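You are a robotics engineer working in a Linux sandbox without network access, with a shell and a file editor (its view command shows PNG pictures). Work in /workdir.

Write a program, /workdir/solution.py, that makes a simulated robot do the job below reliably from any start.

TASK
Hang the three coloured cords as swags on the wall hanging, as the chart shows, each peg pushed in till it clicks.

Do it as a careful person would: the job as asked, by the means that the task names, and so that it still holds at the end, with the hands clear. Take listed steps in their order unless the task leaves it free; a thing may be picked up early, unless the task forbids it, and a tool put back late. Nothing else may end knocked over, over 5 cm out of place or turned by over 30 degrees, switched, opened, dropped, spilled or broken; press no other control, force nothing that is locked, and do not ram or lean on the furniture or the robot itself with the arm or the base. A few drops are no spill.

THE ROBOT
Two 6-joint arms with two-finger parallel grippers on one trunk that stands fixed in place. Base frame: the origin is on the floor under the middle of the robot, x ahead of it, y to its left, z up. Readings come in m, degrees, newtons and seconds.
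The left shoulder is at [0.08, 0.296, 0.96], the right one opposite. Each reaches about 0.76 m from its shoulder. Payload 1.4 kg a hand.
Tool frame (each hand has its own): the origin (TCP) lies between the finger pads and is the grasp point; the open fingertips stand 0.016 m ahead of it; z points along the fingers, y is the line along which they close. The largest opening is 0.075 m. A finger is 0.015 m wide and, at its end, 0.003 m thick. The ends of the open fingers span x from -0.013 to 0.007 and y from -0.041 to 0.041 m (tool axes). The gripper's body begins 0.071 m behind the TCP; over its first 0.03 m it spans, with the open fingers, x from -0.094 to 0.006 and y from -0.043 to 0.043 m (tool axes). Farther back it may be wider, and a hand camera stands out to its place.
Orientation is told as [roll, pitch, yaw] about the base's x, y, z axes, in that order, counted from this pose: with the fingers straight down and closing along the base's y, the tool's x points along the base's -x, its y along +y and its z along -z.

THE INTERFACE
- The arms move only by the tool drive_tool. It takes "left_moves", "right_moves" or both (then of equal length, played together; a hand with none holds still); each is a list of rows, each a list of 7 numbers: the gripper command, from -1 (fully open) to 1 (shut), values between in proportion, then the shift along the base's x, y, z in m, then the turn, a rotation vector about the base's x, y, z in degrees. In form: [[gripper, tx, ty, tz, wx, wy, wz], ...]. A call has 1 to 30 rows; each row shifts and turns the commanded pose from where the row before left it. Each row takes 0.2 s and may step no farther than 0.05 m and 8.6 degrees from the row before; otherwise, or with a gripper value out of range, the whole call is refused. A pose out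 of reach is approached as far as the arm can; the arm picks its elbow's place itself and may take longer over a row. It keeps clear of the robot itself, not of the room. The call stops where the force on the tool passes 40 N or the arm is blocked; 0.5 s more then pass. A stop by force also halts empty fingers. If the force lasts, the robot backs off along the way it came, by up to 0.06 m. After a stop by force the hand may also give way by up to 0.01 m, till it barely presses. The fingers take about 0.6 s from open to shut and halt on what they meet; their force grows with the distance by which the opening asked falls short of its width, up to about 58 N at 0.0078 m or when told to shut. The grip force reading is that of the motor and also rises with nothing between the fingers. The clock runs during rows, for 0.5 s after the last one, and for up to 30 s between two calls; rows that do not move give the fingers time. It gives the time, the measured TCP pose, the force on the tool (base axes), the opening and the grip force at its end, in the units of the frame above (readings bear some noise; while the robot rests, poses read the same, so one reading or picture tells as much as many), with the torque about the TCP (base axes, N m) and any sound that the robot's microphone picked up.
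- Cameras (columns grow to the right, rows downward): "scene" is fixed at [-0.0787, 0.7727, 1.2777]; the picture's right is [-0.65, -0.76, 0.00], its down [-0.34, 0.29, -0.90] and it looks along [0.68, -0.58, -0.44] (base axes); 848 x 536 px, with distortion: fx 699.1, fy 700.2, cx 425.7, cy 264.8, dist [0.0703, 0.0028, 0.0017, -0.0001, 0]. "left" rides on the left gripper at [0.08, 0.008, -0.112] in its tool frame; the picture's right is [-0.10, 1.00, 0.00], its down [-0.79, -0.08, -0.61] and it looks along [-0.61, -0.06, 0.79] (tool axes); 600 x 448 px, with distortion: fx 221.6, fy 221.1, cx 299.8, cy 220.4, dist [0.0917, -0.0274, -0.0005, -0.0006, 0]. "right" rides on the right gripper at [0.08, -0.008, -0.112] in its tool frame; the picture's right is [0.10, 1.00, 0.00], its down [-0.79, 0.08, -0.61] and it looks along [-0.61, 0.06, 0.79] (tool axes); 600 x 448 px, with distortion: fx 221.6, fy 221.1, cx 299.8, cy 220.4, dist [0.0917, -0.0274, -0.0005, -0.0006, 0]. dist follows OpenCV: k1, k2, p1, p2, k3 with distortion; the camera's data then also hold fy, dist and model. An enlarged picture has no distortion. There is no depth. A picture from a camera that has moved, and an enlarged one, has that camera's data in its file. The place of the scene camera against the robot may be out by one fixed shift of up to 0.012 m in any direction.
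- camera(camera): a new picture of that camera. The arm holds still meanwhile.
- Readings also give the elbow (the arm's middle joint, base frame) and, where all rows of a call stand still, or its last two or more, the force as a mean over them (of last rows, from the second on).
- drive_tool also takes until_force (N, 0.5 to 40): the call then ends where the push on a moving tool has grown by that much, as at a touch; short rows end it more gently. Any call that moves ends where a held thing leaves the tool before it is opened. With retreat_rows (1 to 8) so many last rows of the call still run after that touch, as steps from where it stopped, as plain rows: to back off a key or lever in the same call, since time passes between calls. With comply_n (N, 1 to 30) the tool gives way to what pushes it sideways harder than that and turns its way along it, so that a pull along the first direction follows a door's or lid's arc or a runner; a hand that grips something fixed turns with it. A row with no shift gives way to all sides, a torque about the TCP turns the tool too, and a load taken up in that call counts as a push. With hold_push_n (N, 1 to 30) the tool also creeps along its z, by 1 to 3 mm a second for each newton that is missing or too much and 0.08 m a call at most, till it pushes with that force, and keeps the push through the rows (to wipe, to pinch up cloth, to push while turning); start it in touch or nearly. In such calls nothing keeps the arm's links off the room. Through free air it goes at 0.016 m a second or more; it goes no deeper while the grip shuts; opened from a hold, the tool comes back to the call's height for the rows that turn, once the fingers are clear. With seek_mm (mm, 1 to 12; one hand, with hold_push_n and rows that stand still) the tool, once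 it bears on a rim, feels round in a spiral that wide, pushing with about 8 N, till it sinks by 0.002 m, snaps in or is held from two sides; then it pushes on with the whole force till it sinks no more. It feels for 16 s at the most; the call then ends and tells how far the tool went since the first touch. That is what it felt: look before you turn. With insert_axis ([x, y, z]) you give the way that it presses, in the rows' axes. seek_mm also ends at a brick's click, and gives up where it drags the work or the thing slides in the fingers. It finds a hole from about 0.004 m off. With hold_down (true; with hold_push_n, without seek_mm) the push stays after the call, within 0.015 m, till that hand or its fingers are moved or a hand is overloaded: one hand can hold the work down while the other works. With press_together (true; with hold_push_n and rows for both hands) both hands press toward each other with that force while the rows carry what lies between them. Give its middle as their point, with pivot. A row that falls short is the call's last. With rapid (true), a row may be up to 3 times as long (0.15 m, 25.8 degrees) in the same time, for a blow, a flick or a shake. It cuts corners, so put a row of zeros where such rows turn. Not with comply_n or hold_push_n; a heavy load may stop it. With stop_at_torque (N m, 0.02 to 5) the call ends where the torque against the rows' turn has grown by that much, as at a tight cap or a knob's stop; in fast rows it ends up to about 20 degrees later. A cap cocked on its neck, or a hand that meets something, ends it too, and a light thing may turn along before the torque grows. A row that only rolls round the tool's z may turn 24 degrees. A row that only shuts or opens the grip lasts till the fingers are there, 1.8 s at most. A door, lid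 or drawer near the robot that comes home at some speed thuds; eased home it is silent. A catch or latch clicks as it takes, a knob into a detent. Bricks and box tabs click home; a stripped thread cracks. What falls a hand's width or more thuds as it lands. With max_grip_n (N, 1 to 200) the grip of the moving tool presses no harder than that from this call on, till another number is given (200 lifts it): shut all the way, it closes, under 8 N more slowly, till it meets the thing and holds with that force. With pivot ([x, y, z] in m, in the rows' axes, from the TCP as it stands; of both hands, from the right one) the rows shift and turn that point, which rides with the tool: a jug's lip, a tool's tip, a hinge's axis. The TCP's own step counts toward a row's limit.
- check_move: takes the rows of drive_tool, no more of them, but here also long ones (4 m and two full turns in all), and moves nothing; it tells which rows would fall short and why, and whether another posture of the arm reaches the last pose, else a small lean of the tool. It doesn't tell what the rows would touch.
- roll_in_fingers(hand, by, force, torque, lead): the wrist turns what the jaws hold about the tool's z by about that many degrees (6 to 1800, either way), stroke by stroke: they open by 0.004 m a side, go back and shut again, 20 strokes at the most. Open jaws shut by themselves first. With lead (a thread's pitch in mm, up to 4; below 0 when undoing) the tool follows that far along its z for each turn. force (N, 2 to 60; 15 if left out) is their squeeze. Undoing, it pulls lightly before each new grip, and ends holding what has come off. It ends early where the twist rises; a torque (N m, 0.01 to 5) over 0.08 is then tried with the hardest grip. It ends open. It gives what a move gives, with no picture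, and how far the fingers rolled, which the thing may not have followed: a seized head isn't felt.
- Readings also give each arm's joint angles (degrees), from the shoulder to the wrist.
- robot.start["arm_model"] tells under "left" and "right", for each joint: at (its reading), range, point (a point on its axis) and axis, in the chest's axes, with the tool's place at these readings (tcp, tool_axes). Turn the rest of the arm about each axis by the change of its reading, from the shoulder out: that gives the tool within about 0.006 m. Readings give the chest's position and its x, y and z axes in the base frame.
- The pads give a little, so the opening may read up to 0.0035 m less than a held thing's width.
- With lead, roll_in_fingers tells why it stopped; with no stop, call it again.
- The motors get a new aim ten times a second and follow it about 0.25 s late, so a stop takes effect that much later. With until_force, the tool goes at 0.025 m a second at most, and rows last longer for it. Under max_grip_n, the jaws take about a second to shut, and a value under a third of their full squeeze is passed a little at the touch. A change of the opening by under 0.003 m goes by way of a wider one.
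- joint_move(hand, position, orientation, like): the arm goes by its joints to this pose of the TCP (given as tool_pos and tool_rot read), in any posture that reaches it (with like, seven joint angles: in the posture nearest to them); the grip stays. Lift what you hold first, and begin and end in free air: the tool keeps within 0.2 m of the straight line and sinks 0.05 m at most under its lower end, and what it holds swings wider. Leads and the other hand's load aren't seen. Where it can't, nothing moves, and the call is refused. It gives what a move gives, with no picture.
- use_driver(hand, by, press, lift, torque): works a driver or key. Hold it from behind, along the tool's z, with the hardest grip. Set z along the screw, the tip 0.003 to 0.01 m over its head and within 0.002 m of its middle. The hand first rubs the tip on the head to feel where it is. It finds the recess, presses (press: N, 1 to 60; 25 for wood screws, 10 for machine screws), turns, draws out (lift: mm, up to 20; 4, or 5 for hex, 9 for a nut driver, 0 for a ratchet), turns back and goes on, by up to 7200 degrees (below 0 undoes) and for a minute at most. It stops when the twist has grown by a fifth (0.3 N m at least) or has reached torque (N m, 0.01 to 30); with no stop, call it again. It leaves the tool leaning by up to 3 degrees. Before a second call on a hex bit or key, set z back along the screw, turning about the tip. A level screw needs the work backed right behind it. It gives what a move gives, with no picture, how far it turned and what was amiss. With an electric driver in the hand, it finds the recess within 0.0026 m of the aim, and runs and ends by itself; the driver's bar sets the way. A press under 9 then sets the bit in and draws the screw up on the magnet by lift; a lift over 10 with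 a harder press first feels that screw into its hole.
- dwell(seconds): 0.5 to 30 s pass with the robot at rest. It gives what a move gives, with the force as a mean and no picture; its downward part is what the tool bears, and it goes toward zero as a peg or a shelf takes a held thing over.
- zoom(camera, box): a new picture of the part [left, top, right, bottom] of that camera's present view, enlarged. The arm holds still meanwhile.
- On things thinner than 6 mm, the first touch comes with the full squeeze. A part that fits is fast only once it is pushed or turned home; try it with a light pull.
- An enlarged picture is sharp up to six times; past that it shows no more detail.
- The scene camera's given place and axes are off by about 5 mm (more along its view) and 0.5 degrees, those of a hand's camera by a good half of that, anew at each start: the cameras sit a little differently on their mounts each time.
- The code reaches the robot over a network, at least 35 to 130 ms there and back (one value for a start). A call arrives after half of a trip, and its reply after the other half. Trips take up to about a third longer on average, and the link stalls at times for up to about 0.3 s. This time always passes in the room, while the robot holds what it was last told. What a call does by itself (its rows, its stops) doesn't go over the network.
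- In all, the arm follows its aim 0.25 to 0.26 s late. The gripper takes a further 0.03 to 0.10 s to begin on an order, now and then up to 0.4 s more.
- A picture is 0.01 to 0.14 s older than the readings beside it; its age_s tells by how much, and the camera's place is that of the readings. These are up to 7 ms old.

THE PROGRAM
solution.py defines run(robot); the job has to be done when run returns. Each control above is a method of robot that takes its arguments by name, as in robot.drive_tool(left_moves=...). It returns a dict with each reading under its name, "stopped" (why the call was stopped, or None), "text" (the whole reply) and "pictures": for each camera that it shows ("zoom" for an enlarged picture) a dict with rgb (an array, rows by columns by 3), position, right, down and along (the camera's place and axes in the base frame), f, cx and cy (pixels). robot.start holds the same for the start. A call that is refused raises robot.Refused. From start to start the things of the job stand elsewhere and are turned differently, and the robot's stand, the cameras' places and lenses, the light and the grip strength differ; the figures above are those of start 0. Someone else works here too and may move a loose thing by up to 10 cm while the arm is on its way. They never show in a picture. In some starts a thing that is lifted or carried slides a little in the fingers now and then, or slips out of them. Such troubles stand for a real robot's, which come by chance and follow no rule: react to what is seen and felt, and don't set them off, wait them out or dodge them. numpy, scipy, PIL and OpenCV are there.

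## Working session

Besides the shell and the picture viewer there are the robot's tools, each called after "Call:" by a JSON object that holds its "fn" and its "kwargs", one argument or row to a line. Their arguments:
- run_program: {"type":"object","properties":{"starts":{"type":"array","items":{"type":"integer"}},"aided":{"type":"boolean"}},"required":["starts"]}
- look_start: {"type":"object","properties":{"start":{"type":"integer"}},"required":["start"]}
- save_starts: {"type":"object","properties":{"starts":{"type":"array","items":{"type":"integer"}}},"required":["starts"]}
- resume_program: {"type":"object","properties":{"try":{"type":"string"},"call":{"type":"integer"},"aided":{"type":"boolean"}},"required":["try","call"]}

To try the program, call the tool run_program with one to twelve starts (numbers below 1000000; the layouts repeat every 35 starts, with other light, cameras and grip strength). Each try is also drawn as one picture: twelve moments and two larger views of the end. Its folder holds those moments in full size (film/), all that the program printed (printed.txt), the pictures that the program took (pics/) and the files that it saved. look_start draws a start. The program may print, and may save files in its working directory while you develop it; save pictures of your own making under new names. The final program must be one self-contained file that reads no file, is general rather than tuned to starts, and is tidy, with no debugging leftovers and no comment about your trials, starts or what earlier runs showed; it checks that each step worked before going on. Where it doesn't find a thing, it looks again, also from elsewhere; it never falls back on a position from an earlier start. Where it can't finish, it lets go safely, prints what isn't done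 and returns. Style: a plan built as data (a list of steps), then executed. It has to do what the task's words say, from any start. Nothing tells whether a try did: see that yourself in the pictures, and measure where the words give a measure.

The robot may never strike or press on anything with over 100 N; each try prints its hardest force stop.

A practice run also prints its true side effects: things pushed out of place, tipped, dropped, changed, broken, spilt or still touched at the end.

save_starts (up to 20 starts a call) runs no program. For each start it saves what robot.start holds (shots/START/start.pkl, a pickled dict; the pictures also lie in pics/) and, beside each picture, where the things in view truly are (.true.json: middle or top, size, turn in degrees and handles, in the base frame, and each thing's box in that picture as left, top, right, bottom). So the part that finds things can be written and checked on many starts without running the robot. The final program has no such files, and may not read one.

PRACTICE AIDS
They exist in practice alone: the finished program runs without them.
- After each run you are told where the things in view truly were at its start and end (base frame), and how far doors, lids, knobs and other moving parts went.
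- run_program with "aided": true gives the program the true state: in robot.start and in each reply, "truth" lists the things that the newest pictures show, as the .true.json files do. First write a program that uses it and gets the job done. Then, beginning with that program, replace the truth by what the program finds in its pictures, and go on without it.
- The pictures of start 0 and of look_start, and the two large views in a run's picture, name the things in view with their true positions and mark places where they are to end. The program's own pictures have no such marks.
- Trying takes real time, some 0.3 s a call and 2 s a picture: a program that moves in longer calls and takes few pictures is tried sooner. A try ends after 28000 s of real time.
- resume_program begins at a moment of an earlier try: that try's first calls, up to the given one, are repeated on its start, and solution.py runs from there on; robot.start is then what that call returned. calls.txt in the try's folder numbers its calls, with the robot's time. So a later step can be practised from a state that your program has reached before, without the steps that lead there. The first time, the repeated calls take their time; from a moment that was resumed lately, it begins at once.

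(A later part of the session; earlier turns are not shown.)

```bash
cd /workdir && cat src/a_head.py src/i_job.py
```

```text
"""Hangs the three coloured cords as swags on the wall hanging.

Every peg is found and gripped by the hand's camera, lined up with its hole by the
same camera, and pushed along its own axis till the microphone hears the click.
Lengths are in metres and angles in radians, unless a name says otherwise.
"""
from collections import Counter, namedtuple
from contextlib import suppress
from itertools import combinations, islice, product

import cv2
import numpy as np
from scipy import ndimage
from scipy.optimize import least_squares
from scipy.spatial.transform import Rotation

DEG = np.pi / 180
UP = np.array([0.0, 0.0, 1.0])
# ---------------------------------------------------------------- handling

Cord = namedtuple("Cord", "colour holes length")
CHART = (Cord("orange", (1, 4), 0.2), Cord("green", (5, 8), 0.2), Cord("yellow", (2, 7), 0.3))

HOVER = 0.055 * UP

# A way to hold a peg: how far the fingers lean forward, how far behind its middle,
# how far the hand is turned about the vertical, and how far it is rolled about the peg's axis.
Grip = namedtuple("Grip", "pitch behind about roll", defaults=(0.0095, 0.0, 0.0))
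WORKING_GRIPS = (Grip(40 * DEG), Grip(44 * DEG), Grip(47 * DEG), Grip(43 * DEG, 0.016),
                 Grip(31 * DEG, 0.014), Grip(22 * DEG, 0.0175))
SHIFTING_GRIPS = [Grip(pitch * DEG, about=about * DEG)
                  for pitch, about in product((-20, 0, 20, 38, 47), (0, 180, 20, -20, 35, -35, 50, -50))]
LEANS = [Pose((0, 0, 0), turn([roll * DEG, 0, 0])) for roll in (0, 20, -20, 40, -40)]
FINGER_FRONT = 1e-3 * np.linspace((-5, 0, 15.5), (-55, 0, -35), 40)


def note(*_):
    pass


def grip_on(peg, grip=WORKING_GRIPS[0]):
    """The tool's pose with its pads beside a lying peg's head and its fingertips just over the table."""
    frame = Pose.level(peg.p, peg.yaw).turned(grip.roll, peg.dip if grip.roll else 0.0)
    tool = frame @ Pose([-grip.behind, 0, 0], hand_axes(grip.about, grip.pitch)) @ Pose([0, 0, -0.008])
    lowest = tool.world(FINGER_OUTLINE)[:, 2].min() - abs(tool.R[2, 1]) * NARROW / 2
    return tool.shifted((peg.p[2] - PEG.RADIUS + 0.003 * (not grip.roll) - lowest) * frame.R[:, 2] / frame.R[2, 2])


def hold_of(grip):
    """The peg's pose in the tool's axes that this grip should give."""
    return grip_on(Pose((0, 0, 0)), grip).inverse()


def room_ahead(held):
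    """How far the fingers stay from the bar when a peg that is held so is home."""
    front = bringing(held, Pose((0, 0, 0))).world(FINGER_FRONT)
    return PEG.SHOULDER - front[front[:, 2] < BAR_TOP, 0].max(initial=PEG.REAR)


def bringing(held, goal):
    """The tool's pose that puts the held peg's middle and axis at the goal's, with the jaws along the goal's y."""
    along = held.R[:, 0]
    up = unit(np.cross(along, [0, 1, 0]))
    up *= -np.sign(up[2])
    return goal @ Pose(held.p, np.column_stack([along, np.cross(up, along), up])).inverse()


def presenting(held, hole, depth, aside=0.0, above=0.0):
    """The tool's pose with the held peg's tip so deep in the hole."""
    return bringing(held, hole @ Pose([depth - PEG.TIP, aside, above]))


def inward(cord, number):
    """Whether the cord's other hole lies to the left (1) or to the right (-1) of this one."""
    return np.sign(2 * number - sum(cord.holes))


class Job:
    """The steps of the work. Each raises Setback where it finds that it has not worked."""
    HOME = PEG.TIP - PEG.SHOULDER

    def __init__(self, robot):
        self.bench = Bench(robot)
        self.moved = None
        self.tried = Counter()
        self.hole_efforts, self.tail_efforts = {}, {}

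    # ---- choosing

    def workers(self):
        return [arm for arm in self.bench.arms.values() if arm.calibrated]

    def free_holes(self, cord):
        return [number for number in cord.holes if number not in self.bench.seated]

    def hole_for(self, cord, seen):
        """The cords keep their bend, so they only hang well with the left end in the left hole."""
        free = self.free_holes(cord)
        if self.moved and self.moved[0] in free and length(self.moved[1] - seen.peg.p) < 0.035:
            return self.moved[0]
        return free[-1] if seen.bend > 0 else free[0]

    def best_lean(self, arm, held, number):
        """How awkward it is to serve that hole with that hold, and the easiest turn of the hand about the pin."""
        ways = [(np.inf, None)]
        for rank, lean in enumerate(LEANS):
            poses = [presenting(held, self.bench.hole(number) @ lean, *at) for at in ((-0.03, 0, 0.02), (-0.014, 0, -0.02), (0.03,))]
            strain = arm.strain(*poses)
            if strain is not None:
                ways.append((strain ** 4 + 0.1 * rank + 0.5 * (not arm.reaches(*poses, spare=0.015)), lean))
        return min(ways, key=lambda way: way[0])

    def tail_place(self, cord, first):
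        """Where the cord's other peg is to lie while the first goes into that hole, in the hanging's axes."""
        side = inward(cord, first)
        x, y, yaw = (np.interp(cord.length, (0.2, 0.3), ends) for ends in ((-0.092, -0.1), (0.085, 0.12), (45, 30)))
        return Pose.level([x, HOLES[first - 1, 1] + side * y, TABLE + PEG.RADIUS], side * yaw * DEG)

    def laying_way(self, cord, first):
        """Poses of the held peg that let the hanging one touch down and tip over into its place."""
        tail = self.tail_place(cord, first)
        axes = turn(inward(cord, first) * 20 * DEG * UP) @ turn([0, -25 * DEG, 0])
        touch = Pose(tail.world([PEG.TIP, 0, cord.length + 0.048]) + 0.05 * axes[:, 0] * [1, 1, 0], axes)
        tipped = Pose.level(touch.p - 0.075 * tail.R[:, 0] - 0.11 * UP, touch.yaw)
        return [self.bench.stand @ pose for pose in (touch.shifted(0.04 * UP), touch, tipped)]

    def effort(self, arm, tool):
        """How awkward it is to come down to that pose over the table; infinite where it can't be done."""
        way = [tool.shifted(up * HOVER) for up in np.linspace(0, 3, 12)]
        gap, swag_gap = self.bench.clearance(*way), self.bench.gap_to_swags(*way)
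        if gap < 0.003 or swag_gap < -0.01:
            return np.inf
        strain = arm.strain(tool, tool.shifted(HOVER), tool.shifted(1.5 * HOVER))
        if strain is None:
            return np.inf
        return (strain ** 4 + 20 * max(0, 0.03 - gap) + 0.5 * (not arm.reaches(tool, spare=0.015))
                + min(0, swag_gap / 0.007) ** 2)

    def hole_effort(self, arm, cord, number, grip, second):
        """How awkward it is to serve that hole with that grip, and the cord's other one if that is still to come."""
        key = (arm, number, grip, second)
        if key not in self.hole_efforts:
            effort = self.best_lean(arm, hold_of(grip), number)[0] + 0.15 * WORKING_GRIPS.index(grip)
            if np.isfinite(effort) and not second:
                lays = arm.reaches(*(bringing(hold_of(grip), pose) for pose in self.laying_way(cord, number)))
                effort += self.tail_effort(cord, number) if lays else np.inf
            self.hole_efforts[key] = effort
        return self.hole_efforts[key]

    def tail_effort(self, cord, first):
        if first not in self.tail_efforts:
            tail = self.bench.stand @ self.tail_place(cord, first)
            self.tail_efforts[first] = np.mean([
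                min(4, *(self.effort(arm, grip_on(Pose.level(tail.p, tail.yaw + off * DEG), grip))
                         + self.hole_effort(arm, cord, sum(cord.holes) - first, grip, True)
                         for arm, grip in product(self.workers(), WORKING_GRIPS))) for off in (-20, 0, 20)])
        return self.tail_efforts[first]

    # ---- taking a peg

    def choose(self, cord, ends):
        """The easiest way to take one of the ends. A way counts as harder each time it has failed."""
        second = len(self.free_holes(cord)) == 1
        ways = []
        for (seen, number), arm, grip in product(ends, self.workers(), WORKING_GRIPS):
            effort = self.hole_effort(arm, cord, number, grip, second)
            effort += 0.3 * self.tried[arm, number] + 0.7 * self.tried[number, grip.behind]
            peg = seen.peg.turned(dip=seen.dip)
            if seen.dip > 10 * DEG:
                # A cord that props its peg up arches over it, so the hand comes from the other side.
                grip = grip._replace(roll=24 * DEG * inward(cord, number))
            ways.append((effort + self.effort(arm, grip_on(peg, grip)), arm, number, peg, grip))
        return min(ways, key=lambda way: way[0])

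    def take_peg(self, cord):
        """Grips a loose peg of the cord from behind. Returns the arm and the hole that it is for."""
        for _ in range(4):
            ends = [(seen, self.hole_for(cord, seen)) for seen in self.bench.search(cord.colour)]
            effort, arm, number, peg, grip = self.choose(cord, ends)
            note("way", round(effort, 2), arm.side, number, self.bench.stand.local(peg.p), round(peg.yaw / DEG), round(grip.pitch / DEG))
            if np.isfinite(effort):
                self.tried.update([(arm, number), (number, grip.behind)])
                self.grip(arm, cord, peg, grip)
                self.check_hold(arm)
                return arm, number
            self.rearrange(cord, *self.plan_shift(cord, ends))
        raise Setback(f"no {cord.colour} peg lies so that it can be taken")

    def grip(self, arm, cord, peg, grip):
        """Comes down on the peg, looking at it again on the way, and shuts the fingers on its head."""
        bench = self.bench
        arm.opening = NARROW if grip.roll else OPEN
        bench.travel(arm, grip_on(peg, grip).shifted(HOVER))
        peg = bench.examine(arm.look(peg.p, 3), peg, cord.colour, 0.008, (0, 25, -25))
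        if peg is None:
            raise Setback(f"the {cord.colour} peg is no longer where it was seen")
        for _ in range(3):
            tool = grip_on(peg, grip)
            arm.land(tool)
            note("landed", arm.pose.p - tool.p, arm.force / 1000)
            arm.settle(tool)
            view = arm.look(peg.p, 5)
            peg = bench.examine(view, peg, None, 0.003) or bench.examine(view, peg, cord.colour, 0.008, (0, 20, -20)) or peg
            ahead, aside, above = (arm.pose.p - grip_on(peg, grip).p) @ turn(peg.yaw * UP)
            note("grip miss", np.array([ahead, aside, above]), arm.force / 1000)
            if -0.004 < ahead < max(0.003, room_ahead(hold_of(grip)) - 0.002) and np.hypot(aside, above) < 0.0055:
                break
        self.shut_on(arm, peg, 0.03 * abs(np.sin(grip.about)))
        arm.glide(arm.pose.shifted(0.03 * UP), speed=0.08)

    @staticmethod
    def shut_on(arm, peg, leeway=0.0):
        arm.held = None
        arm.set_opening(0.0)
        if not -0.0035 < arm.width - 2 * PEG.RADIUS < 0.0035 + leeway:
            raise Setback("the fingers did not get the peg")
        arm.held = arm.pose.inverse() @ peg
        arm.held.p[1] = 0

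    def pinch(self, arm, cord, tool):
        """Takes hold of the cord itself."""
        arm.opening = OPEN
        self.bench.travel(arm, tool.shifted(HOVER))
        arm.land(tool.shifted(-0.006 * UP))
        arm.set_opening(0.0)
        note("pinch", arm.width, arm.force / 1000)
        if not 0.002 < arm.width < 0.009:
            raise Setback(f"the fingers did not get the {cord.colour} cord")

    def check_hold(self, arm):
        """Looks how the peg sits in the fingers."""
        guess = arm.pose @ arm.held
        view = arm.look(guess.p, 6)
        for wider in (1, 2.5):
            doubt = spread(guess.R, (0.004 * wider, 0.0015, 0.003 * wider), guess.R, np.array([3, 6, 2]) * wider * DEG)
            peg, quality = PEG.fit(view, guess, doubt, held=True)
            if quality > PEG_QUALITY:
                break
        else:
            raise Setback("the peg does not show between the fingers")
        arm.held = arm.pose.inverse() @ peg
        if room_ahead(arm.held) < -0.009:
            raise Setback("the peg sits too deep in the fingers")

    # ---- moving a peg that lies badly

    def resting_places(self, cord, peg, number):
        """Places on the table to which that peg could be shifted, the nearest first."""
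        stand = self.bench.stand
        if len(self.free_holes(cord)) == 1:
            tail = self.tail_place(cord, sum(cord.holes) - number)
            return [stand @ Pose.level(tail.p - [back, 0, 0], share * tail.yaw)
                    for share, back in product((0.5, 0, 1, -0.5, -1), (0, 0.02))]
        places = [Pose.level([*stand.world([x, y, 0])[:2], peg.p[2]], stand.yaw + yaw * DEG)
                  for x, y, yaw in product(np.arange(-0.07, 0.18, 0.04), np.arange(-0.38, 0.39, 0.04), range(-40, 41, 20))
                  if abs(y) > FOOT_END + 0.04 or (x < -0.05 and all(abs(y - HOLES[n - 1, 1]) > 0.07 for n in self.bench.seated))]
        return sorted(places, key=lambda place: self.distance(peg, place))

    @staticmethod
    def distance(peg, place):
        return length(place.p - peg.p) + 0.06 * abs(wrapped(place.yaw - peg.yaw))

    def plan_shift(self, cord, ends):
        """The least move that takes a peg to where an arm can grip it for its hole."""
        shifts, second = [], len(self.free_holes(cord)) == 1
        for seen, number in ends:
            takers = [(arm, min(WORKING_GRIPS, key=lambda grip: self.hole_effort(arm, cord, number, grip, second)))
                      for arm in self.workers()]
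            takers = [(arm, grip) for arm, grip in takers if np.isfinite(self.hole_effort(arm, cord, number, grip, second))]
            spots = [Pose((0, 0, 0))] + seen.trail[2:15:2]
            holds = [(self.effort(arm, grip_on(seen.peg @ spot, grip)) + 30 * length(spot.p) + 3 * np.sin(grip.about) ** 2,
                      arm, spot, grip) for arm, spot, grip in product(self.workers(), spots, SHIFTING_GRIPS)]
            holds = sorted((hold for hold in holds if np.isfinite(hold[0])), key=lambda hold: hold[0])[:20]
            places = (place for place in self.resting_places(cord, seen.peg, number)
                      if any(all(self.effort(arm, grip_on(place @ Pose.level([0.015, 0, 0], off * DEG), grip)) < 1
                                 for off in (-15, 15)) for arm, grip in takers))
            for place in islice(places, 8):
                shifts += [(effort + self.effort(arm, grip_on(place @ spot, grip)) + 10 * self.distance(seen.peg, place),
                            arm, number, seen.peg, place, spot, grip) for effort, arm, spot, grip in holds]
        best = min(shifts, key=lambda shift: shift[0], default=[np.inf])
        if not np.isfinite(best[0]):
            raise Setback(f"the {cord.colour} cord lies where no hand gets at it")
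        return best[1:]

    def rearrange(self, cord, arm, number, peg, place, spot, grip):
        """Shifts a peg over the table, by its head or by a spot of the cord behind it."""
        stand = self.bench.stand  # dev
        note("shift", arm.side, number, stand.local(peg.p), round(peg.yaw / DEG), stand.local(place.p), round(place.yaw / DEG), spot.p, round(grip.pitch / DEG), round(grip.about / DEG))
        start, end = (grip_on(pose @ spot, grip) for pose in (peg, place))
        if length(spot.p):
            self.pinch(arm, cord, start)
        else:
            self.grip(arm, cord, peg, grip)
        self.moved, self.bench.hints[cord.colour] = (number, place.p), place.p
        bearing = arm.bearing(place.p)
        yaws = [bearing + wrapped((pose @ spot).yaw + grip.about - bearing) for pose in (peg, place)]
        way = [Pose(at, hand_axes(yaw, grip.pitch)) for at, yaw in zip(np.linspace(start.p, end.p, 9), np.linspace(*yaws, 9))]
        for height in (0.025, 0.08, 0.16):
            if self.bench.clearance(*(pose.shifted(height * UP) for pose in way)) > 0.003:
                break
        arm.glide(*(pose.shifted(height * UP) for pose in way), speed=0.08)
        arm.land(end)
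        self.let_go(arm)

    # ---- carrying

    def carry_cord(self, arm, cord, number, lean):
        """Lifts the cord clear, takes it round the hanging's end and lays its other peg ready."""
        stand = self.bench.stand
        over, *down = self.laying_way(cord, number)
        peg, end = stand.inverse() @ arm.pose @ arm.held, stand.inverse() @ over
        past = np.sign(peg.p[1]) * max(abs(peg.p[1]), FOOT_END + 0.06) if peg.p[0] > -0.02 else peg.p[1]
        way = []
        for place in stand.world([(peg.p[0], past, end.p[2]), (end.p[0], past, end.p[2])]):
            askew = wrapped(arm.bearing(place) - over.yaw)
            easier = turn((askew - np.clip(askew, -30 * DEG, 30 * DEG)) * UP)
            way.append(arm.drawn_in(bringing(arm.held, Pose(place, easier @ over.R))))
        way.append(arm.drawn_in(bringing(arm.held, over)))
        arm.glide(self.bench.raised(arm, arm.pose, 0.06), way[0], speed=0.1, easing=5)
        arm.glide(*way[1:], speed=0.1, easing=6)
        arm.glide(*(bringing(arm.held, pose) for pose in down), presenting(arm.held, self.bench.hole(number) @ lean, -0.02),
                  speed=0.07, easing=3)

    def carry_end(self, arm, number, lean):
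        """Lifts the second peg over the swags to its hole."""
        hole, peg = self.bench.hole(number), arm.pose @ arm.held
        lifted = Pose.level([*peg.p[:2], hole.p[2] + 0.02], peg.yaw + wrapped(hole.yaw - peg.yaw) / 2)
        arm.glide(arm.drawn_in(bringing(arm.held, lifted)), presenting(arm.held, hole @ lean, -0.03, 0, 0.02), speed=0.1)

    # ---- pushing in

    def line_up(self, arm, hole, lean):
        """Holds the peg just under its hole, where the camera sees both. Returns the hole's pose."""
        seen = None
        for aside, above in ((0, -0.015), (0, -0.024), (0.009, -0.02), (-0.009, -0.02), (0, -0.015)):
            tool = presenting(arm.held, hole @ lean, -0.014, *((0, -0.012) if seen else (aside, above)))
            arm.glide(tool, speed=0.1)
            arm.settle(tool, rounds=1)
            self.check_hold(arm)
            seen = find_hole(arm.look(hole.p, 3), hole)
            note("hole", seen and hole.local(seen.p))
            hole = seen or hole
            if seen and abs((hole @ lean).local((arm.pose @ arm.held).world([PEG.TIP, 0, 0]))[1]) < 0.003:
                break
        if seen is None:
            raise Setback("the hole is not to be seen")
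        return hole

    def push(self, arm, hole):
        """Feeds the pin into the hole and pushes ever harder. Returns whether it clicked, and how deep it got."""
        clicks, tip = arm.clicks, arm.held.world([PEG.TIP, 0, 0])

        def at():
            return hole.local(arm.pose.world(tip))

        def press(force, ahead=0.002):
            pose = presenting(arm.held, hole, min(at()[0], self.HOME + 0.004) + ahead)
            return arm.press(pose, tip, force * hole.R[:, 0], 0.15 * (force > 8))

        arm.glide(presenting(arm.held, hole, -0.014), speed=0.05)
        arm.glide(presenting(arm.held, hole, -0.01), speed=0.02)
        trace = [at()]
        for due in at()[0] + 0.003 * np.arange(1, 9):
            arm.nudge(hole.R @ [0.003, *np.clip(-0.5 * at()[1:], -0.002, 0.002)])
            trace.append(at())
            if not due - 0.004 < at()[0] < 0.007:
                break
        note("feed", *trace)
        trace = []
        for force in (3, 5, 7, 9, 11, 13, 15) if room_ahead(arm.held) > -0.001 else (3, 5):
            before, had_clicked = at()[0], arm.clicks > clicks
            stopped = press(force)
            trace += [force, round(at()[0] * 1000, 1), "*" * (arm.clicks > clicks)]
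            on_the_rim = force > 5 and at()[0] < min(before + 0.0012, 0.005)
            if stopped or had_clicked or on_the_rim:
                break
        press(0, ahead=-0.003)
        note("push", *trace, "relaxed", at())
        return arm.clicks > clicks, at()[0]

    def grip_further_back(self, arm):
        """Leaves the peg to the hole that its pin is started in, and takes a hold with room to push it home."""
        peg = arm.pose @ arm.held
        tool = arm.pose.shifted((room_ahead(arm.held) - 0.006) * peg.R[:, 0])
        arm.set_opening(AJAR)
        arm.glide(tool, speed=0.02)
        arm.settle(tool)
        self.shut_on(arm, peg)
        self.check_hold(arm)

    def seat(self, arm, cord, number, lean):
        hole = self.bench.hole(number)
        for aside, above in ((0, 0), (0, 0), (0, 0.002), (0, -0.002), (0.002, 0), (-0.002, 0)):
            hole = self.line_up(arm, hole, lean)
            clicked, depth = self.push(arm, hole @ lean @ Pose([0, aside, above]))
            if clicked:
                self.bench.seated[number] = cord.colour
                self.let_go(arm, (hole @ lean).R @ [-0.02, 0, 0.03])
                return
            if room_ahead(arm.held) < 0.002 and depth > 0.003:
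                self.grip_further_back(arm)
            else:
                hole = hole @ Pose([np.clip(depth + 0.002, -0.006, 0.003), 0, 0])
            arm.glide(presenting(arm.held, hole @ lean, -0.02), speed=0.03)
        raise Setback(f"the {cord.colour} peg does not click into hole {number}")

    def let_go(self, arm, away=0.0):
        arm.held = None
        arm.set_opening(max(AJAR, arm.width + 0.008))
        arm.glide(arm.pose.shifted(away), arm.pose.shifted(away + HOVER), speed=0.1)

    # ---- after a setback

    def put_down(self, arm):
        """Lays the held peg on the table, as near as may be to where it is."""
        stand = self.bench.stand
        peg = stand.inverse() @ arm.pose @ arm.held
        spots = [peg.p[:2]] if abs(peg.p[1]) > FOOT_END + 0.02 or peg.p[2] < TABLE + 0.06 else []
        spots += [(-0.11, peg.p[1] * share) for share in ((0, 0.5, 1) if len(self.bench.seated) == 5 else (0.8, 1))]
        for spot in spots:
            place = Pose.level(self.bench.on_table(*spot), stand.yaw + peg.yaw)
            tool = bringing(arm.held, place)
            if not 0.66 < -tool.R[2, 2]:
                tool = grip_on(place).shifted(0.005 * UP)
            if np.isfinite(self.effort(arm, tool)):
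                if peg.p[2] > -0.03 and -0.06 < peg.p[0] < 0:
                    arm.glide(arm.pose.shifted(-0.03 * stand.R[:, 0]), speed=0.03)
                arm.land(tool)
                return

    def recover(self):
        """Frees the hands, so that a step can begin afresh."""
        for arm in self.bench.arms.values():
            is_low = self.bench.stand and arm.pose.p[2] < self.bench.stand.p[2] - 0.06
            actions = [self.put_down] if arm.held and arm.width > 0.002 else []
            for action in actions + ([self.let_go] if arm.opening == 0 or is_low else []):
                with suppress(Setback, self.bench.robot.Refused):
                    action(arm)

    # ---- the steps

    def hang_end(self, cord):
        if not self.free_holes(cord):
            return
        arm, number = self.take_peg(cord)
        lean = self.best_lean(arm, arm.held, number)[1]
        if lean is None:
            raise Setback("the peg sits askew in the fingers")
        try:
            if len(self.free_holes(cord)) == 2:
                self.carry_cord(arm, cord, number, lean)
            else:
                self.carry_end(arm, number, lean)
            self.seat(arm, cord, number, lean)
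        finally:
            self.bench.hints[cord.colour] = arm.pose.p - 0.04 * self.bench.stand.R[:, 0]
        self.bench.hints[cord.colour] = self.bench.stand.world(self.tail_place(cord, number).p)

    def check_swags(self):
        """Looks at every peg in its hole, and hangs an end again that has come out."""
        bench = self.bench
        arm = min(self.workers(), key=lambda arm: length(arm.chain.points[0] - bench.stand.p))
        if bench.face_stand(arm, bench.stand, slope=45 * DEG) is None:
            raise Setback("no hand gets a view of the swags")
        for number, colour in list(bench.seated.items()):
            view = arm.look(bench.hole(number).p, 5)
            if find_hole(view, bench.hole(number)) and not bench.examine(view, bench.hole(number) @ Pose([-PEG.SHOULDER, 0, 0]), colour):
                del bench.seated[number]
        for cord in CHART:
            for _ in self.free_holes(cord):
                self.hang_end(cord)

    def clear_hands(self):
        for arm in self.bench.arms.values():
            self.bench.park(arm)


# ---------------------------------------------------------------- the plan

Step = namedtuple("Step", "name action arguments tries")


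def build_plan(job):
    plan = [Step("find the wall hanging", job.bench.find_stand, (), 2)]
    plan += [Step(f"calibrate the {side} arm", job.bench.calibrate, (side,), 2) for side in job.bench.arms]
    plan += [Step(f"hang the {end} end of the {cord.colour} cord", job.hang_end, (cord,), 6)
             for cord in CHART for end in ("first", "second")]
    return plan + [Step("check the swags", job.check_swags, (), 2), Step("clear the hands", job.clear_hands, (), 2)]


def carry_out(job, step):
    """Returns whether the step has worked within its tries."""
    for _ in range(step.tries):
        try:
            step.action(*step.arguments)
            return True
        except (Setback, job.bench.robot.Refused) as trouble:
            print(f"{step.name}: {trouble}")
            job.recover()
    return False


def run(robot):
    job = Job(robot)
    plan = build_plan(job)
    undone = [step.name for step in plan if not ((job.bench.stand or step is plan[0]) and carry_out(job, step))]
    print("Not done: " + "; ".join(undone) if undone else "All three swags hang, and every peg has clicked.")
```

```bash
cd /workdir && cat src/b_geom.py src/c_view.py src/d_peg.py
```

```text
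# ---------------------------------------------------------------- geometry

def unit(v):
    v = np.asarray(v, float)
    return v / (np.linalg.norm(v, axis=-1, keepdims=True) + 1e-12)


def length(v):
    return np.linalg.norm(v, axis=-1)


def turn(rotvec):
    return Rotation.from_rotvec(rotvec).as_matrix()


def turn_between(first, second):
    return Rotation.from_matrix(second @ first.T).as_rotvec()


def heading(v):
    return np.arctan2(v[1], v[0])


def wrapped(angle):
    return (angle + np.pi) % (2 * np.pi) - np.pi


def squared_up(axes):
    u, _, vt = np.linalg.svd(np.asarray(axes, float))
    return u @ vt


class Pose:
    """A place `p` and three axes, the columns of `R`."""

    def __init__(self, p, R=None):
        self.p = np.array(p, float)
        self.R = np.eye(3) if R is None else np.array(R, float)

    @staticmethod
    def level(p, yaw):
        return Pose(p, turn(yaw * UP))

    @property
    def yaw(self):
        return heading(self.R[:, 0])

    @property
    def dip(self):
        return -np.arcsin(np.clip(self.R[2, 0], -1, 1))

    def turned(self, roll=0.0, dip=0.0):
        """The pose with its x tipped down by `dip`, and then rolled about its x."""
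        return Pose(self.p, self.R @ turn([0, dip, 0]) @ turn([roll, 0, 0]))

    def __matmul__(self, other):
        return Pose(self.world(other.p), self.R @ other.R)

    def inverse(self):
        return Pose(-self.R.T @ self.p, self.R.T)

    def world(self, points):
        return np.asarray(points, float) @ self.R.T + self.p

    def local(self, points):
        return (np.asarray(points, float) - self.p) @ self.R

    def shifted(self, by):
        return Pose(self.p + by, self.R)

    def nudged(self, step):
        return Pose(self.p + step[:3], turn(step[3:]) @ self.R)

    def step_to(self, other):
        return np.r_[other.p - self.p, turn_between(self.R, other.R)]


def spread(shift_axes, shifts, turn_axes, turns):
    """The doubt about a pose: each column is one standard deviation of a nudge."""
    doubt = np.zeros((6, 6))
    doubt[:3, :3] = shift_axes * np.asarray(shifts)
    doubt[3:, 3:] = turn_axes * np.asarray(turns)
    return doubt


def axes_along(direction):
    """Axes with x along the direction and y level."""
    x = unit(direction)
    y = unit(np.cross(UP, x) + [0, 1e-6, 0])
    return np.column_stack([x, y, np.cross(x, y)])


def gap_to_box(points, box):
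    return length(np.maximum(np.maximum(np.subtract(box[0], points), np.subtract(points, box[1])), 0))
# ---------------------------------------------------------------- pictures

def sample(image, uv):
    """Bilinear values of the image at pixel places of any shape."""
    flat = np.asarray(uv, np.float32).reshape(-1, 2)
    rows = np.resize(flat, (len(flat) // 512 + 1, 512, 2))
    got = cv2.remap(image, rows, None, cv2.INTER_LINEAR, borderMode=cv2.BORDER_REPLICATE)
    return got.reshape((-1,) + image.shape[2:])[:len(flat)].reshape(uv.shape[:-1] + image.shape[2:])


def ramp(value, low, high):
    return np.clip((value - low) / (high - low), 0, 1)


def brownness(rgb):
    """How much each pixel looks like the wood of a peg, from 0 to 1."""
    r, g, b = np.moveaxis(np.log(rgb + 8), -1, 0)
    return (ramp(r - g, 0.03, 0.16) * ramp((r - g) - 0.45 * (g - b), -0.03, 0.05)).astype(np.float32)


class View:
    """An undistorted picture and the camera that took it."""
    EDGE_BINS = 12

    def __init__(self, picture):
        self.rgb = np.asarray(picture["rgb"], np.float32)
        axes = squared_up(np.column_stack([picture[k] for k in ("right", "down", "along")]))
        self.camera = Pose(picture["position"], axes)
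        self.f = picture["f"]
        self.centre = np.array([picture["cx"], picture["cy"]])
        self.size = np.array(self.rgb.shape[1::-1])
        self.soft = cv2.GaussianBlur(self.rgb, (0, 0), 1.1)
        self.tone = np.log(self.soft + 25)
        self.brown = brownness(self.soft)
        self._edge_gaps = None

    def project(self, points):
        q = self.camera.local(points)
        return self.f * q[..., :2] / np.maximum(q[..., 2:], 1e-3) + self.centre

    def rays(self, uv):
        flat = (np.asarray(uv, float) - self.centre) / self.f
        return unit(np.concatenate([flat, np.ones_like(flat[..., :1])], -1) @ self.camera.R.T)

    def at_height(self, uv, z):
        rays = self.rays(uv)
        return self.camera.p + rays * (z - self.camera.p[2]) / np.minimum(rays[..., 2:], -1e-3)

    def shows(self, uv, margin=2):
        return np.all((uv >= margin) & (uv <= self.size - 1 - margin), axis=-1)

    def scale_at(self, point):
        """Pixels per metre at that place."""
        return self.f / max(self.camera.local(point)[2], 0.02)

    def edge_gaps(self):
        """For each direction, every pixel's distance from the nearest edge that runs that way."""
        if self._edge_gaps is None:
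            gx, gy = (cv2.Sobel(self.tone, cv2.CV_32F, *d) / 8 for d in ((1, 0), (0, 1)))
            xx, xy, yy = (cv2.GaussianBlur((a * b).mean(2), (0, 0), 1.0)
                          for a, b in ((gx, gx), (gx, gy), (gy, gy)))
            angle = 0.5 * np.arctan2(2 * xy, xx - yy)
            power = np.sqrt(np.hypot(2 * xy, xx - yy))
            grid = np.dstack(np.meshgrid(*map(np.arange, self.size)))
            across = np.dstack([np.cos(angle), np.sin(angle)])
            crest = (power >= sample(power, grid + across)) & (power >= sample(power, grid - across))
            crest &= power > max(0.009, 3.5 * np.percentile(power[power > 1e-4], 25))
            gaps = []
            for k in range(self.EDGE_BINS):
                mine = crest & (np.cos(2 * angle - 2 * np.pi * k / self.EDGE_BINS) > np.cos(36 * DEG))
                gaps.append(cv2.distanceTransform((~mine).astype(np.uint8), cv2.DIST_L2, 3))
            self._edge_gaps = np.minimum(gaps, 99)
        return self._edge_gaps

    def gap_to_edge(self, uv, along):
        """Distance in pixels from each place to an edge that runs in the given direction."""
        angle = np.arctan2(along[..., 0], -along[..., 1])
        k = np.rint(angle * self.EDGE_BINS / np.pi).astype(int) % self.EDGE_BINS
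        at = np.clip(np.rint(uv), 0, self.size - 1).astype(int)
        return np.where(self.shows(uv), self.edge_gaps()[k, at[..., 1], at[..., 0]], 99)

    def snap(self, uv, normals, reach):
        """The nearest clear edge along each normal: its offset in pixels, and a weight."""
        steps = np.arange(-reach - 1, reach + 1.01, 0.5)
        tones = sample(self.tone, uv[:, None] + steps[:, None] * normals[:, None])
        slope = length(tones[:, 2:] - tones[:, :-2]) / np.sqrt(3)
        before, here, after = slope[:, :-2], slope[:, 1:-1], slope[:, 2:]
        steps = steps[2:-2]
        clear = ramp(here, 0.008, 0.03) * (here >= before) * (here >= after)
        best = np.argmax(clear * here ** 0.3 * np.exp(-(steps / reach) ** 2), axis=1)
        before, here, after, clear = (a[np.arange(len(uv)), best] for a in (before, here, after, clear))
        fine = 0.25 * (after - before) / (2 * here - before - after + 1e-9)
        return steps[best] + np.clip(fine, -0.5, 0.5), clear


def settle_on_edges(view, pose, prior, doubt, edges_of, reaches):
    """Moves a pose till the model's edges lie on those of the picture.

    `edges_of(pose)` gives points on the visible edges and their directions, in the model's axes.
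    """
    whiten = np.linalg.inv(doubt)
    for reach in reaches:
        points, tangents = edges_of(pose)
        uv = view.project(pose.world(points))
        along = unit(view.project(pose.world(points + 1e-4 * tangents)) - uv)
        normals = along[:, ::-1] * [-1, 1]
        offset, weight = view.snap(uv, normals, reach)
        weight = weight * view.shows(uv, reach + 2)
        slopes = np.column_stack([
            ((view.project(pose.nudged(0.01 * d).world(points)) - uv) * normals).sum(1) / 0.01 for d in doubt.T])
        away = whiten @ prior.step_to(pose)
        step = np.zeros(6)
        for _ in range(4):
            w = 0.3 * weight / (1 + ((offset - slopes @ step) / (0.35 * reach)) ** 2) ** 2
            step = np.linalg.solve(slopes.T @ (w[:, None] * slopes) + np.eye(6), slopes.T @ (w * offset) - away)
        pose = pose.nudged(doubt @ step)
    return pose
# ---------------------------------------------------------------- pegs

class PegShape:
    """A peg's eight-sided head and its pin. x runs along the pin, from the peg's middle."""
    RINGS = ((-0.024, 0.0055), (-0.019, 0.0105), (0.005, 0.0105), (0.008, 0.0077))
    REAR, SHOULDER, TIP = -0.024, 0.008, 0.024
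    HEAD = np.array([-0.007, 0.0, 0.0])
    RADIUS, PIN_RADIUS = 0.0105, 0.003

    def __init__(self):
        angles = (np.arange(8) + 0.5) * np.pi / 4
        around = np.column_stack([0 * angles, np.cos(angles), np.sin(angles)]) / np.cos(np.pi / 8)
        corner = np.array([around * r + [x, 0, 0] for x, r in self.RINGS])
        beside = np.roll(corner, -1, axis=1)
        facet = unit(np.cross(beside[:-1] - corner[:-1], corner[1:] - corner[:-1]))
        end = np.tile([1.0, 0, 0], (1, 8, 1))
        facet = np.concatenate([-end, facet, end])
        edges = [(corner[i, k], beside[i, k], facet[i, k], facet[i + 1, k]) for i in range(4) for k in range(8)]
        edges += [(corner[i, k], corner[i + 1, k], facet[i + 1, k], facet[i + 1, k - 1])
                  for i in range(3) for k in range(8)]
        self.sparse, self.dense = (self._dotted(edges, gap) for gap in (0.0035, 0.001))

    @staticmethod
    def _dotted(edges, gap):
        dots = []
        for a, b, one, other in edges:
            count = max(1, round(length(b - a) / gap))
            dots += [(a + (b - a) * (i + 0.7) / (count + 0.4), unit(b - a), one, other) for i in range(count)]
        return [np.array(column) for column in zip(*dots)]

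    def seen_from(self, eyes, dots, held):
        """For eyes in the peg's axes: edge points, directions, which show, and which are outline."""
        points, tangents, one, other = dots
        faces = [eyes @ n.T - (points * n).sum(1) > 0.03 * length(eyes)[:, None] for n in (one, other)]
        shown, outline = faces[0] | faces[1], faces[0] ^ faces[1]
        shown &= (points[:, 0] > self.REAR + 1e-4) | outline | (points[:, 2] > 0.001)
        if held:
            shown &= (np.abs(points[:, 1]) < 0.0099) | (points[:, 2] > 0.003) | (points[:, 0] < -0.017)
        count = len(eyes)
        side = unit(np.cross([1.0, 0, 0], eyes))[:, None] * self.PIN_RADIUS
        spots = np.outer(np.linspace(self.SHOULDER + 0.002, self.TIP - 0.003, len(points) // 36), [1, 0, 0])
        pin = np.concatenate([spots + side, spots - side], axis=1)
        hidden_to = self.RINGS[2][0] - 0.011 * eyes[:, :1] / length(eyes[:, 1:])[:, None]
        return (np.concatenate([np.broadcast_to(points, (count,) + points.shape), pin], axis=1),
                np.concatenate([tangents, np.tile([1.0, 0, 0], (pin.shape[1], 1))]),
                np.concatenate([shown, pin[..., 0] > hidden_to], axis=1),
                np.concatenate([outline & shown, np.zeros(pin.shape[:2], bool)], axis=1))

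    def match(self, view, places, turns, slack, held):
        """For many poses: the share of edges found within `slack` pixels, and the outline's contrast."""
        eyes = np.einsum("nji,nj->ni", turns, view.camera.p - places)
        points, tangents, shown, outline = self.seen_from(eyes, self.sparse, held)
        used = shown.any(0)
        points, tangents, shown, outline = points[:, used], tangents[used], shown[:, used], outline[:, used]
        back = turns.transpose(0, 2, 1)
        world = points @ back + places[:, None]
        uv = view.project(world)
        along = view.project(world + 1e-3 * tangents @ back) - uv
        weight = shown * length(along)
        found = (weight / (1 + (view.gap_to_edge(uv, along) / slack) ** 2)).sum(1) / (weight.sum(1) + 1e-9)
        outward = uv - view.project(turns @ self.HEAD + places)[:, None]
        step = sample(view.brown, uv - 0.15 * outward) - sample(view.brown, uv + 0.15 * outward)
        return found, (step * weight * outline).sum(1) / ((weight * outline).sum(1) + 1e-9)

    def fit(self, view, prior, doubt, held=False):
        """The peg's pose near a guess, and how well the picture bears it out (0 to 1)."""
        rng = np.random.default_rng(0)
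        millimetre = view.scale_at(prior.p) * 1e-3

        def merit(z, slack_mm):
            steps = z @ doubt.T
            found, contrast = self.match(view, prior.p + steps[:, :3], turn(steps[:, 3:]) @ prior.R,
                                         max(1.2, slack_mm * millimetre), held)
            return found + (0.1 if held else 0.3 * min(1, slack_mm)) * contrast - 0.004 * (z ** 2).sum(1)

        z = 1.2 * rng.standard_normal((1500, 6))
        z = z[np.argsort(-merit(z, 1.8))[:16]]
        for slack_mm, kept in ((1.8, 16), (1.5, 16), (1.2, 12), (1.0, 12), (0.8, 10), (0.6, 8), (0.5, 6), (0.4, 5)):
            sight = axes_along(prior.p - view.camera.p)
            stride = slack_mm * spread(sight, (4e-3, 6e-4, 6e-4), prior.R, (4 * DEG, 2.5 * DEG, 2.5 * DEG))
            jumps = np.clip(rng.standard_normal((len(z), 36, 6)) @ np.linalg.solve(doubt, stride).T, -0.8, 0.8)
            jumps[:, 0] = 0
            tried = z[:, None] + jumps
            merits = merit(tried.reshape(-1, 6), slack_mm).reshape(len(z), -1)
            z = tried[np.arange(len(z)), merits.argmax(1)][np.argsort(-merits.max(1))[:kept]]
        poses = [self.polish(view, prior.nudged(doubt @ one), prior, doubt, held) for one in z]
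        z = np.array([np.linalg.solve(doubt, prior.step_to(pose)) for pose in poses])
        best = poses[int(np.argmax(merit(z, 0.2)))]
        return best, self.quality(view, best, held)

    def polish(self, view, pose, prior, doubt, held):
        def edges_of(now):
            points, tangents, shown, _ = self.seen_from(now.local(view.camera.p)[None], self.dense, held)
            return points[0, shown[0]], tangents[shown[0]]

        wide = max(2.5, 1e-3 * view.scale_at(pose.p))
        return settle_on_edges(view, pose, prior, doubt, edges_of, (wide, wide, max(2, wide / 2), 2.5, 2))

    def quality(self, view, pose, held=False):
        slack = max(1.2, 2e-4 * view.scale_at(pose.p))
        return float(self.match(view, pose.p[None], pose.R[None], slack, held)[0][0])


PEG = PegShape()
PEG_QUALITY, CLEAR_QUALITY = 0.45, 0.62


def cord_colour(view, points):
    """The colour of the cord that runs through these places."""
    pixels = sample(view.soft, view.project(points)).reshape(-1, 3)
    chroma = np.ptp(pixels, axis=1)
    r, g, b = np.median(pixels[chroma >= np.median(chroma)], axis=0)
    hue = (r - g) / (max(r, g) - min(r, b) + 1e-6)
    if g + 8 < 1.12 * (b + 8):
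        return None
    return "orange" if hue > 0.33 else "yellow" if hue > -0.3 else "green"


class TableMap:
    """The table around a place as seen from above, at the height of a lying peg's axis."""
    CELL = 0.00125

    def __init__(self, view, middle, radius):
        self.view, self.corner = view, middle - [radius, radius, 0]
        ticks = np.arange(0, 2 * radius, self.CELL)
        x, y = np.meshgrid(ticks, ticks)
        uv = view.project(self.corner + np.dstack([x, y, 0 * x]))
        self.shown = view.shows(uv)
        self.brown = sample(view.brown, uv) * self.shown
        tone = np.log(cv2.blur(sample(view.soft, uv), (3, 3)) + 20)
        ridge = cv2.morphologyEx(tone[..., 1] - tone[..., 2], cv2.MORPH_TOPHAT, self._disc(0.008).astype(np.uint8))
        self.ridge = (ramp(ridge, 0.06, 0.22) * self.shown).astype(np.float32)

    def _disc(self, outer, inner=-1):
        n = int(outer / self.CELL)
        away = np.hypot(*np.mgrid[-n:n + 1, -n:n + 1]) * self.CELL
        return ((away <= outer) & (away > inner)).astype(np.float32)

    def cord_at(self, points):
        return sample(self.ridge, (points - self.corner)[..., :2] / self.CELL)

    def likely_pegs(self):
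        """Brown lumps with a cord leading off: (colour, rough pose), the clearest first."""
        inside, around = (cv2.filter2D(self.brown, -1, k / k.sum()) for k in (self._disc(0.0115), self._disc(0.031, 0.025)))
        lump = cv2.GaussianBlur(inside - around, (0, 0), 2)
        back, aside, bend = np.meshgrid(np.arange(0.002, 0.04, 0.002), (-0.005, -0.0025, 0, 0.0025, 0.005),
                                        (-26, -16, -8, 0, 8, 16, 26), indexing="ij")
        arcs = np.stack([-0.02 - back, aside + bend * back ** 2 / 2, 0 * back], -1).reshape(len(back), -1, 3)
        yaws = np.arange(0, 360, 8) * DEG
        fans = np.array([arcs @ turn(yaw * UP).T for yaw in yaws])
        cost = (15 * np.abs(aside) + 0.004 * np.abs(bend))[0].ravel()
        found = []
        for row, column in np.argwhere((lump > 0.28) & (lump == ndimage.maximum_filter(lump, 15)) & self.shown):
            head = self.corner + np.array([column, row, 0]) * self.CELL
            cord = self.cord_at(head + fans).mean(1) - cost
            way, arc = np.unravel_index(cord.argmax(), cord.shape)
            if cord.max() > 0.4:
                pose = Pose.level(head, yaws[way]) @ Pose(-PEG.HEAD)
                found.append((cord.max() * lump[row, column], cord_colour(self.view, head + fans[way, :, arc]), pose))
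        return [one[1:] for one in sorted(found, key=lambda one: -one[0])]

    def follow_cord(self, peg, far=0.16, stride=0.005):
        """Poses along the cord behind a peg, each facing the way to the peg."""
        trails = [(0.0, [Pose.level(peg.world([PEG.REAR, 0, 0]), peg.yaw)])]
        for _ in range(int(far / stride)):
            longer = {}
            for merit, trail in trails:
                for bend in np.arange(-18, 19, 6) * DEG:
                    on = Pose.level(trail[-1].p, trail[-1].yaw + bend) @ Pose([-stride, 0, 0])
                    gain = merit + self.cord_at(on.world([(0, y, 0) for y in (-0.002, 0, 0.002)])).mean() - 2 * bend ** 2
                    key = (*np.rint(on.p[:2] / 0.002), round(on.yaw / 0.2))
                    if key not in longer or gain > longer[key][0]:
                        longer[key] = (gain, trail + [on])
            trails = sorted(longer.values(), key=lambda one: -one[0])[:15]
        return [on for on in trails[0][1][3:] if self.cord_at(on.p[None])[0] > 0.4]
```

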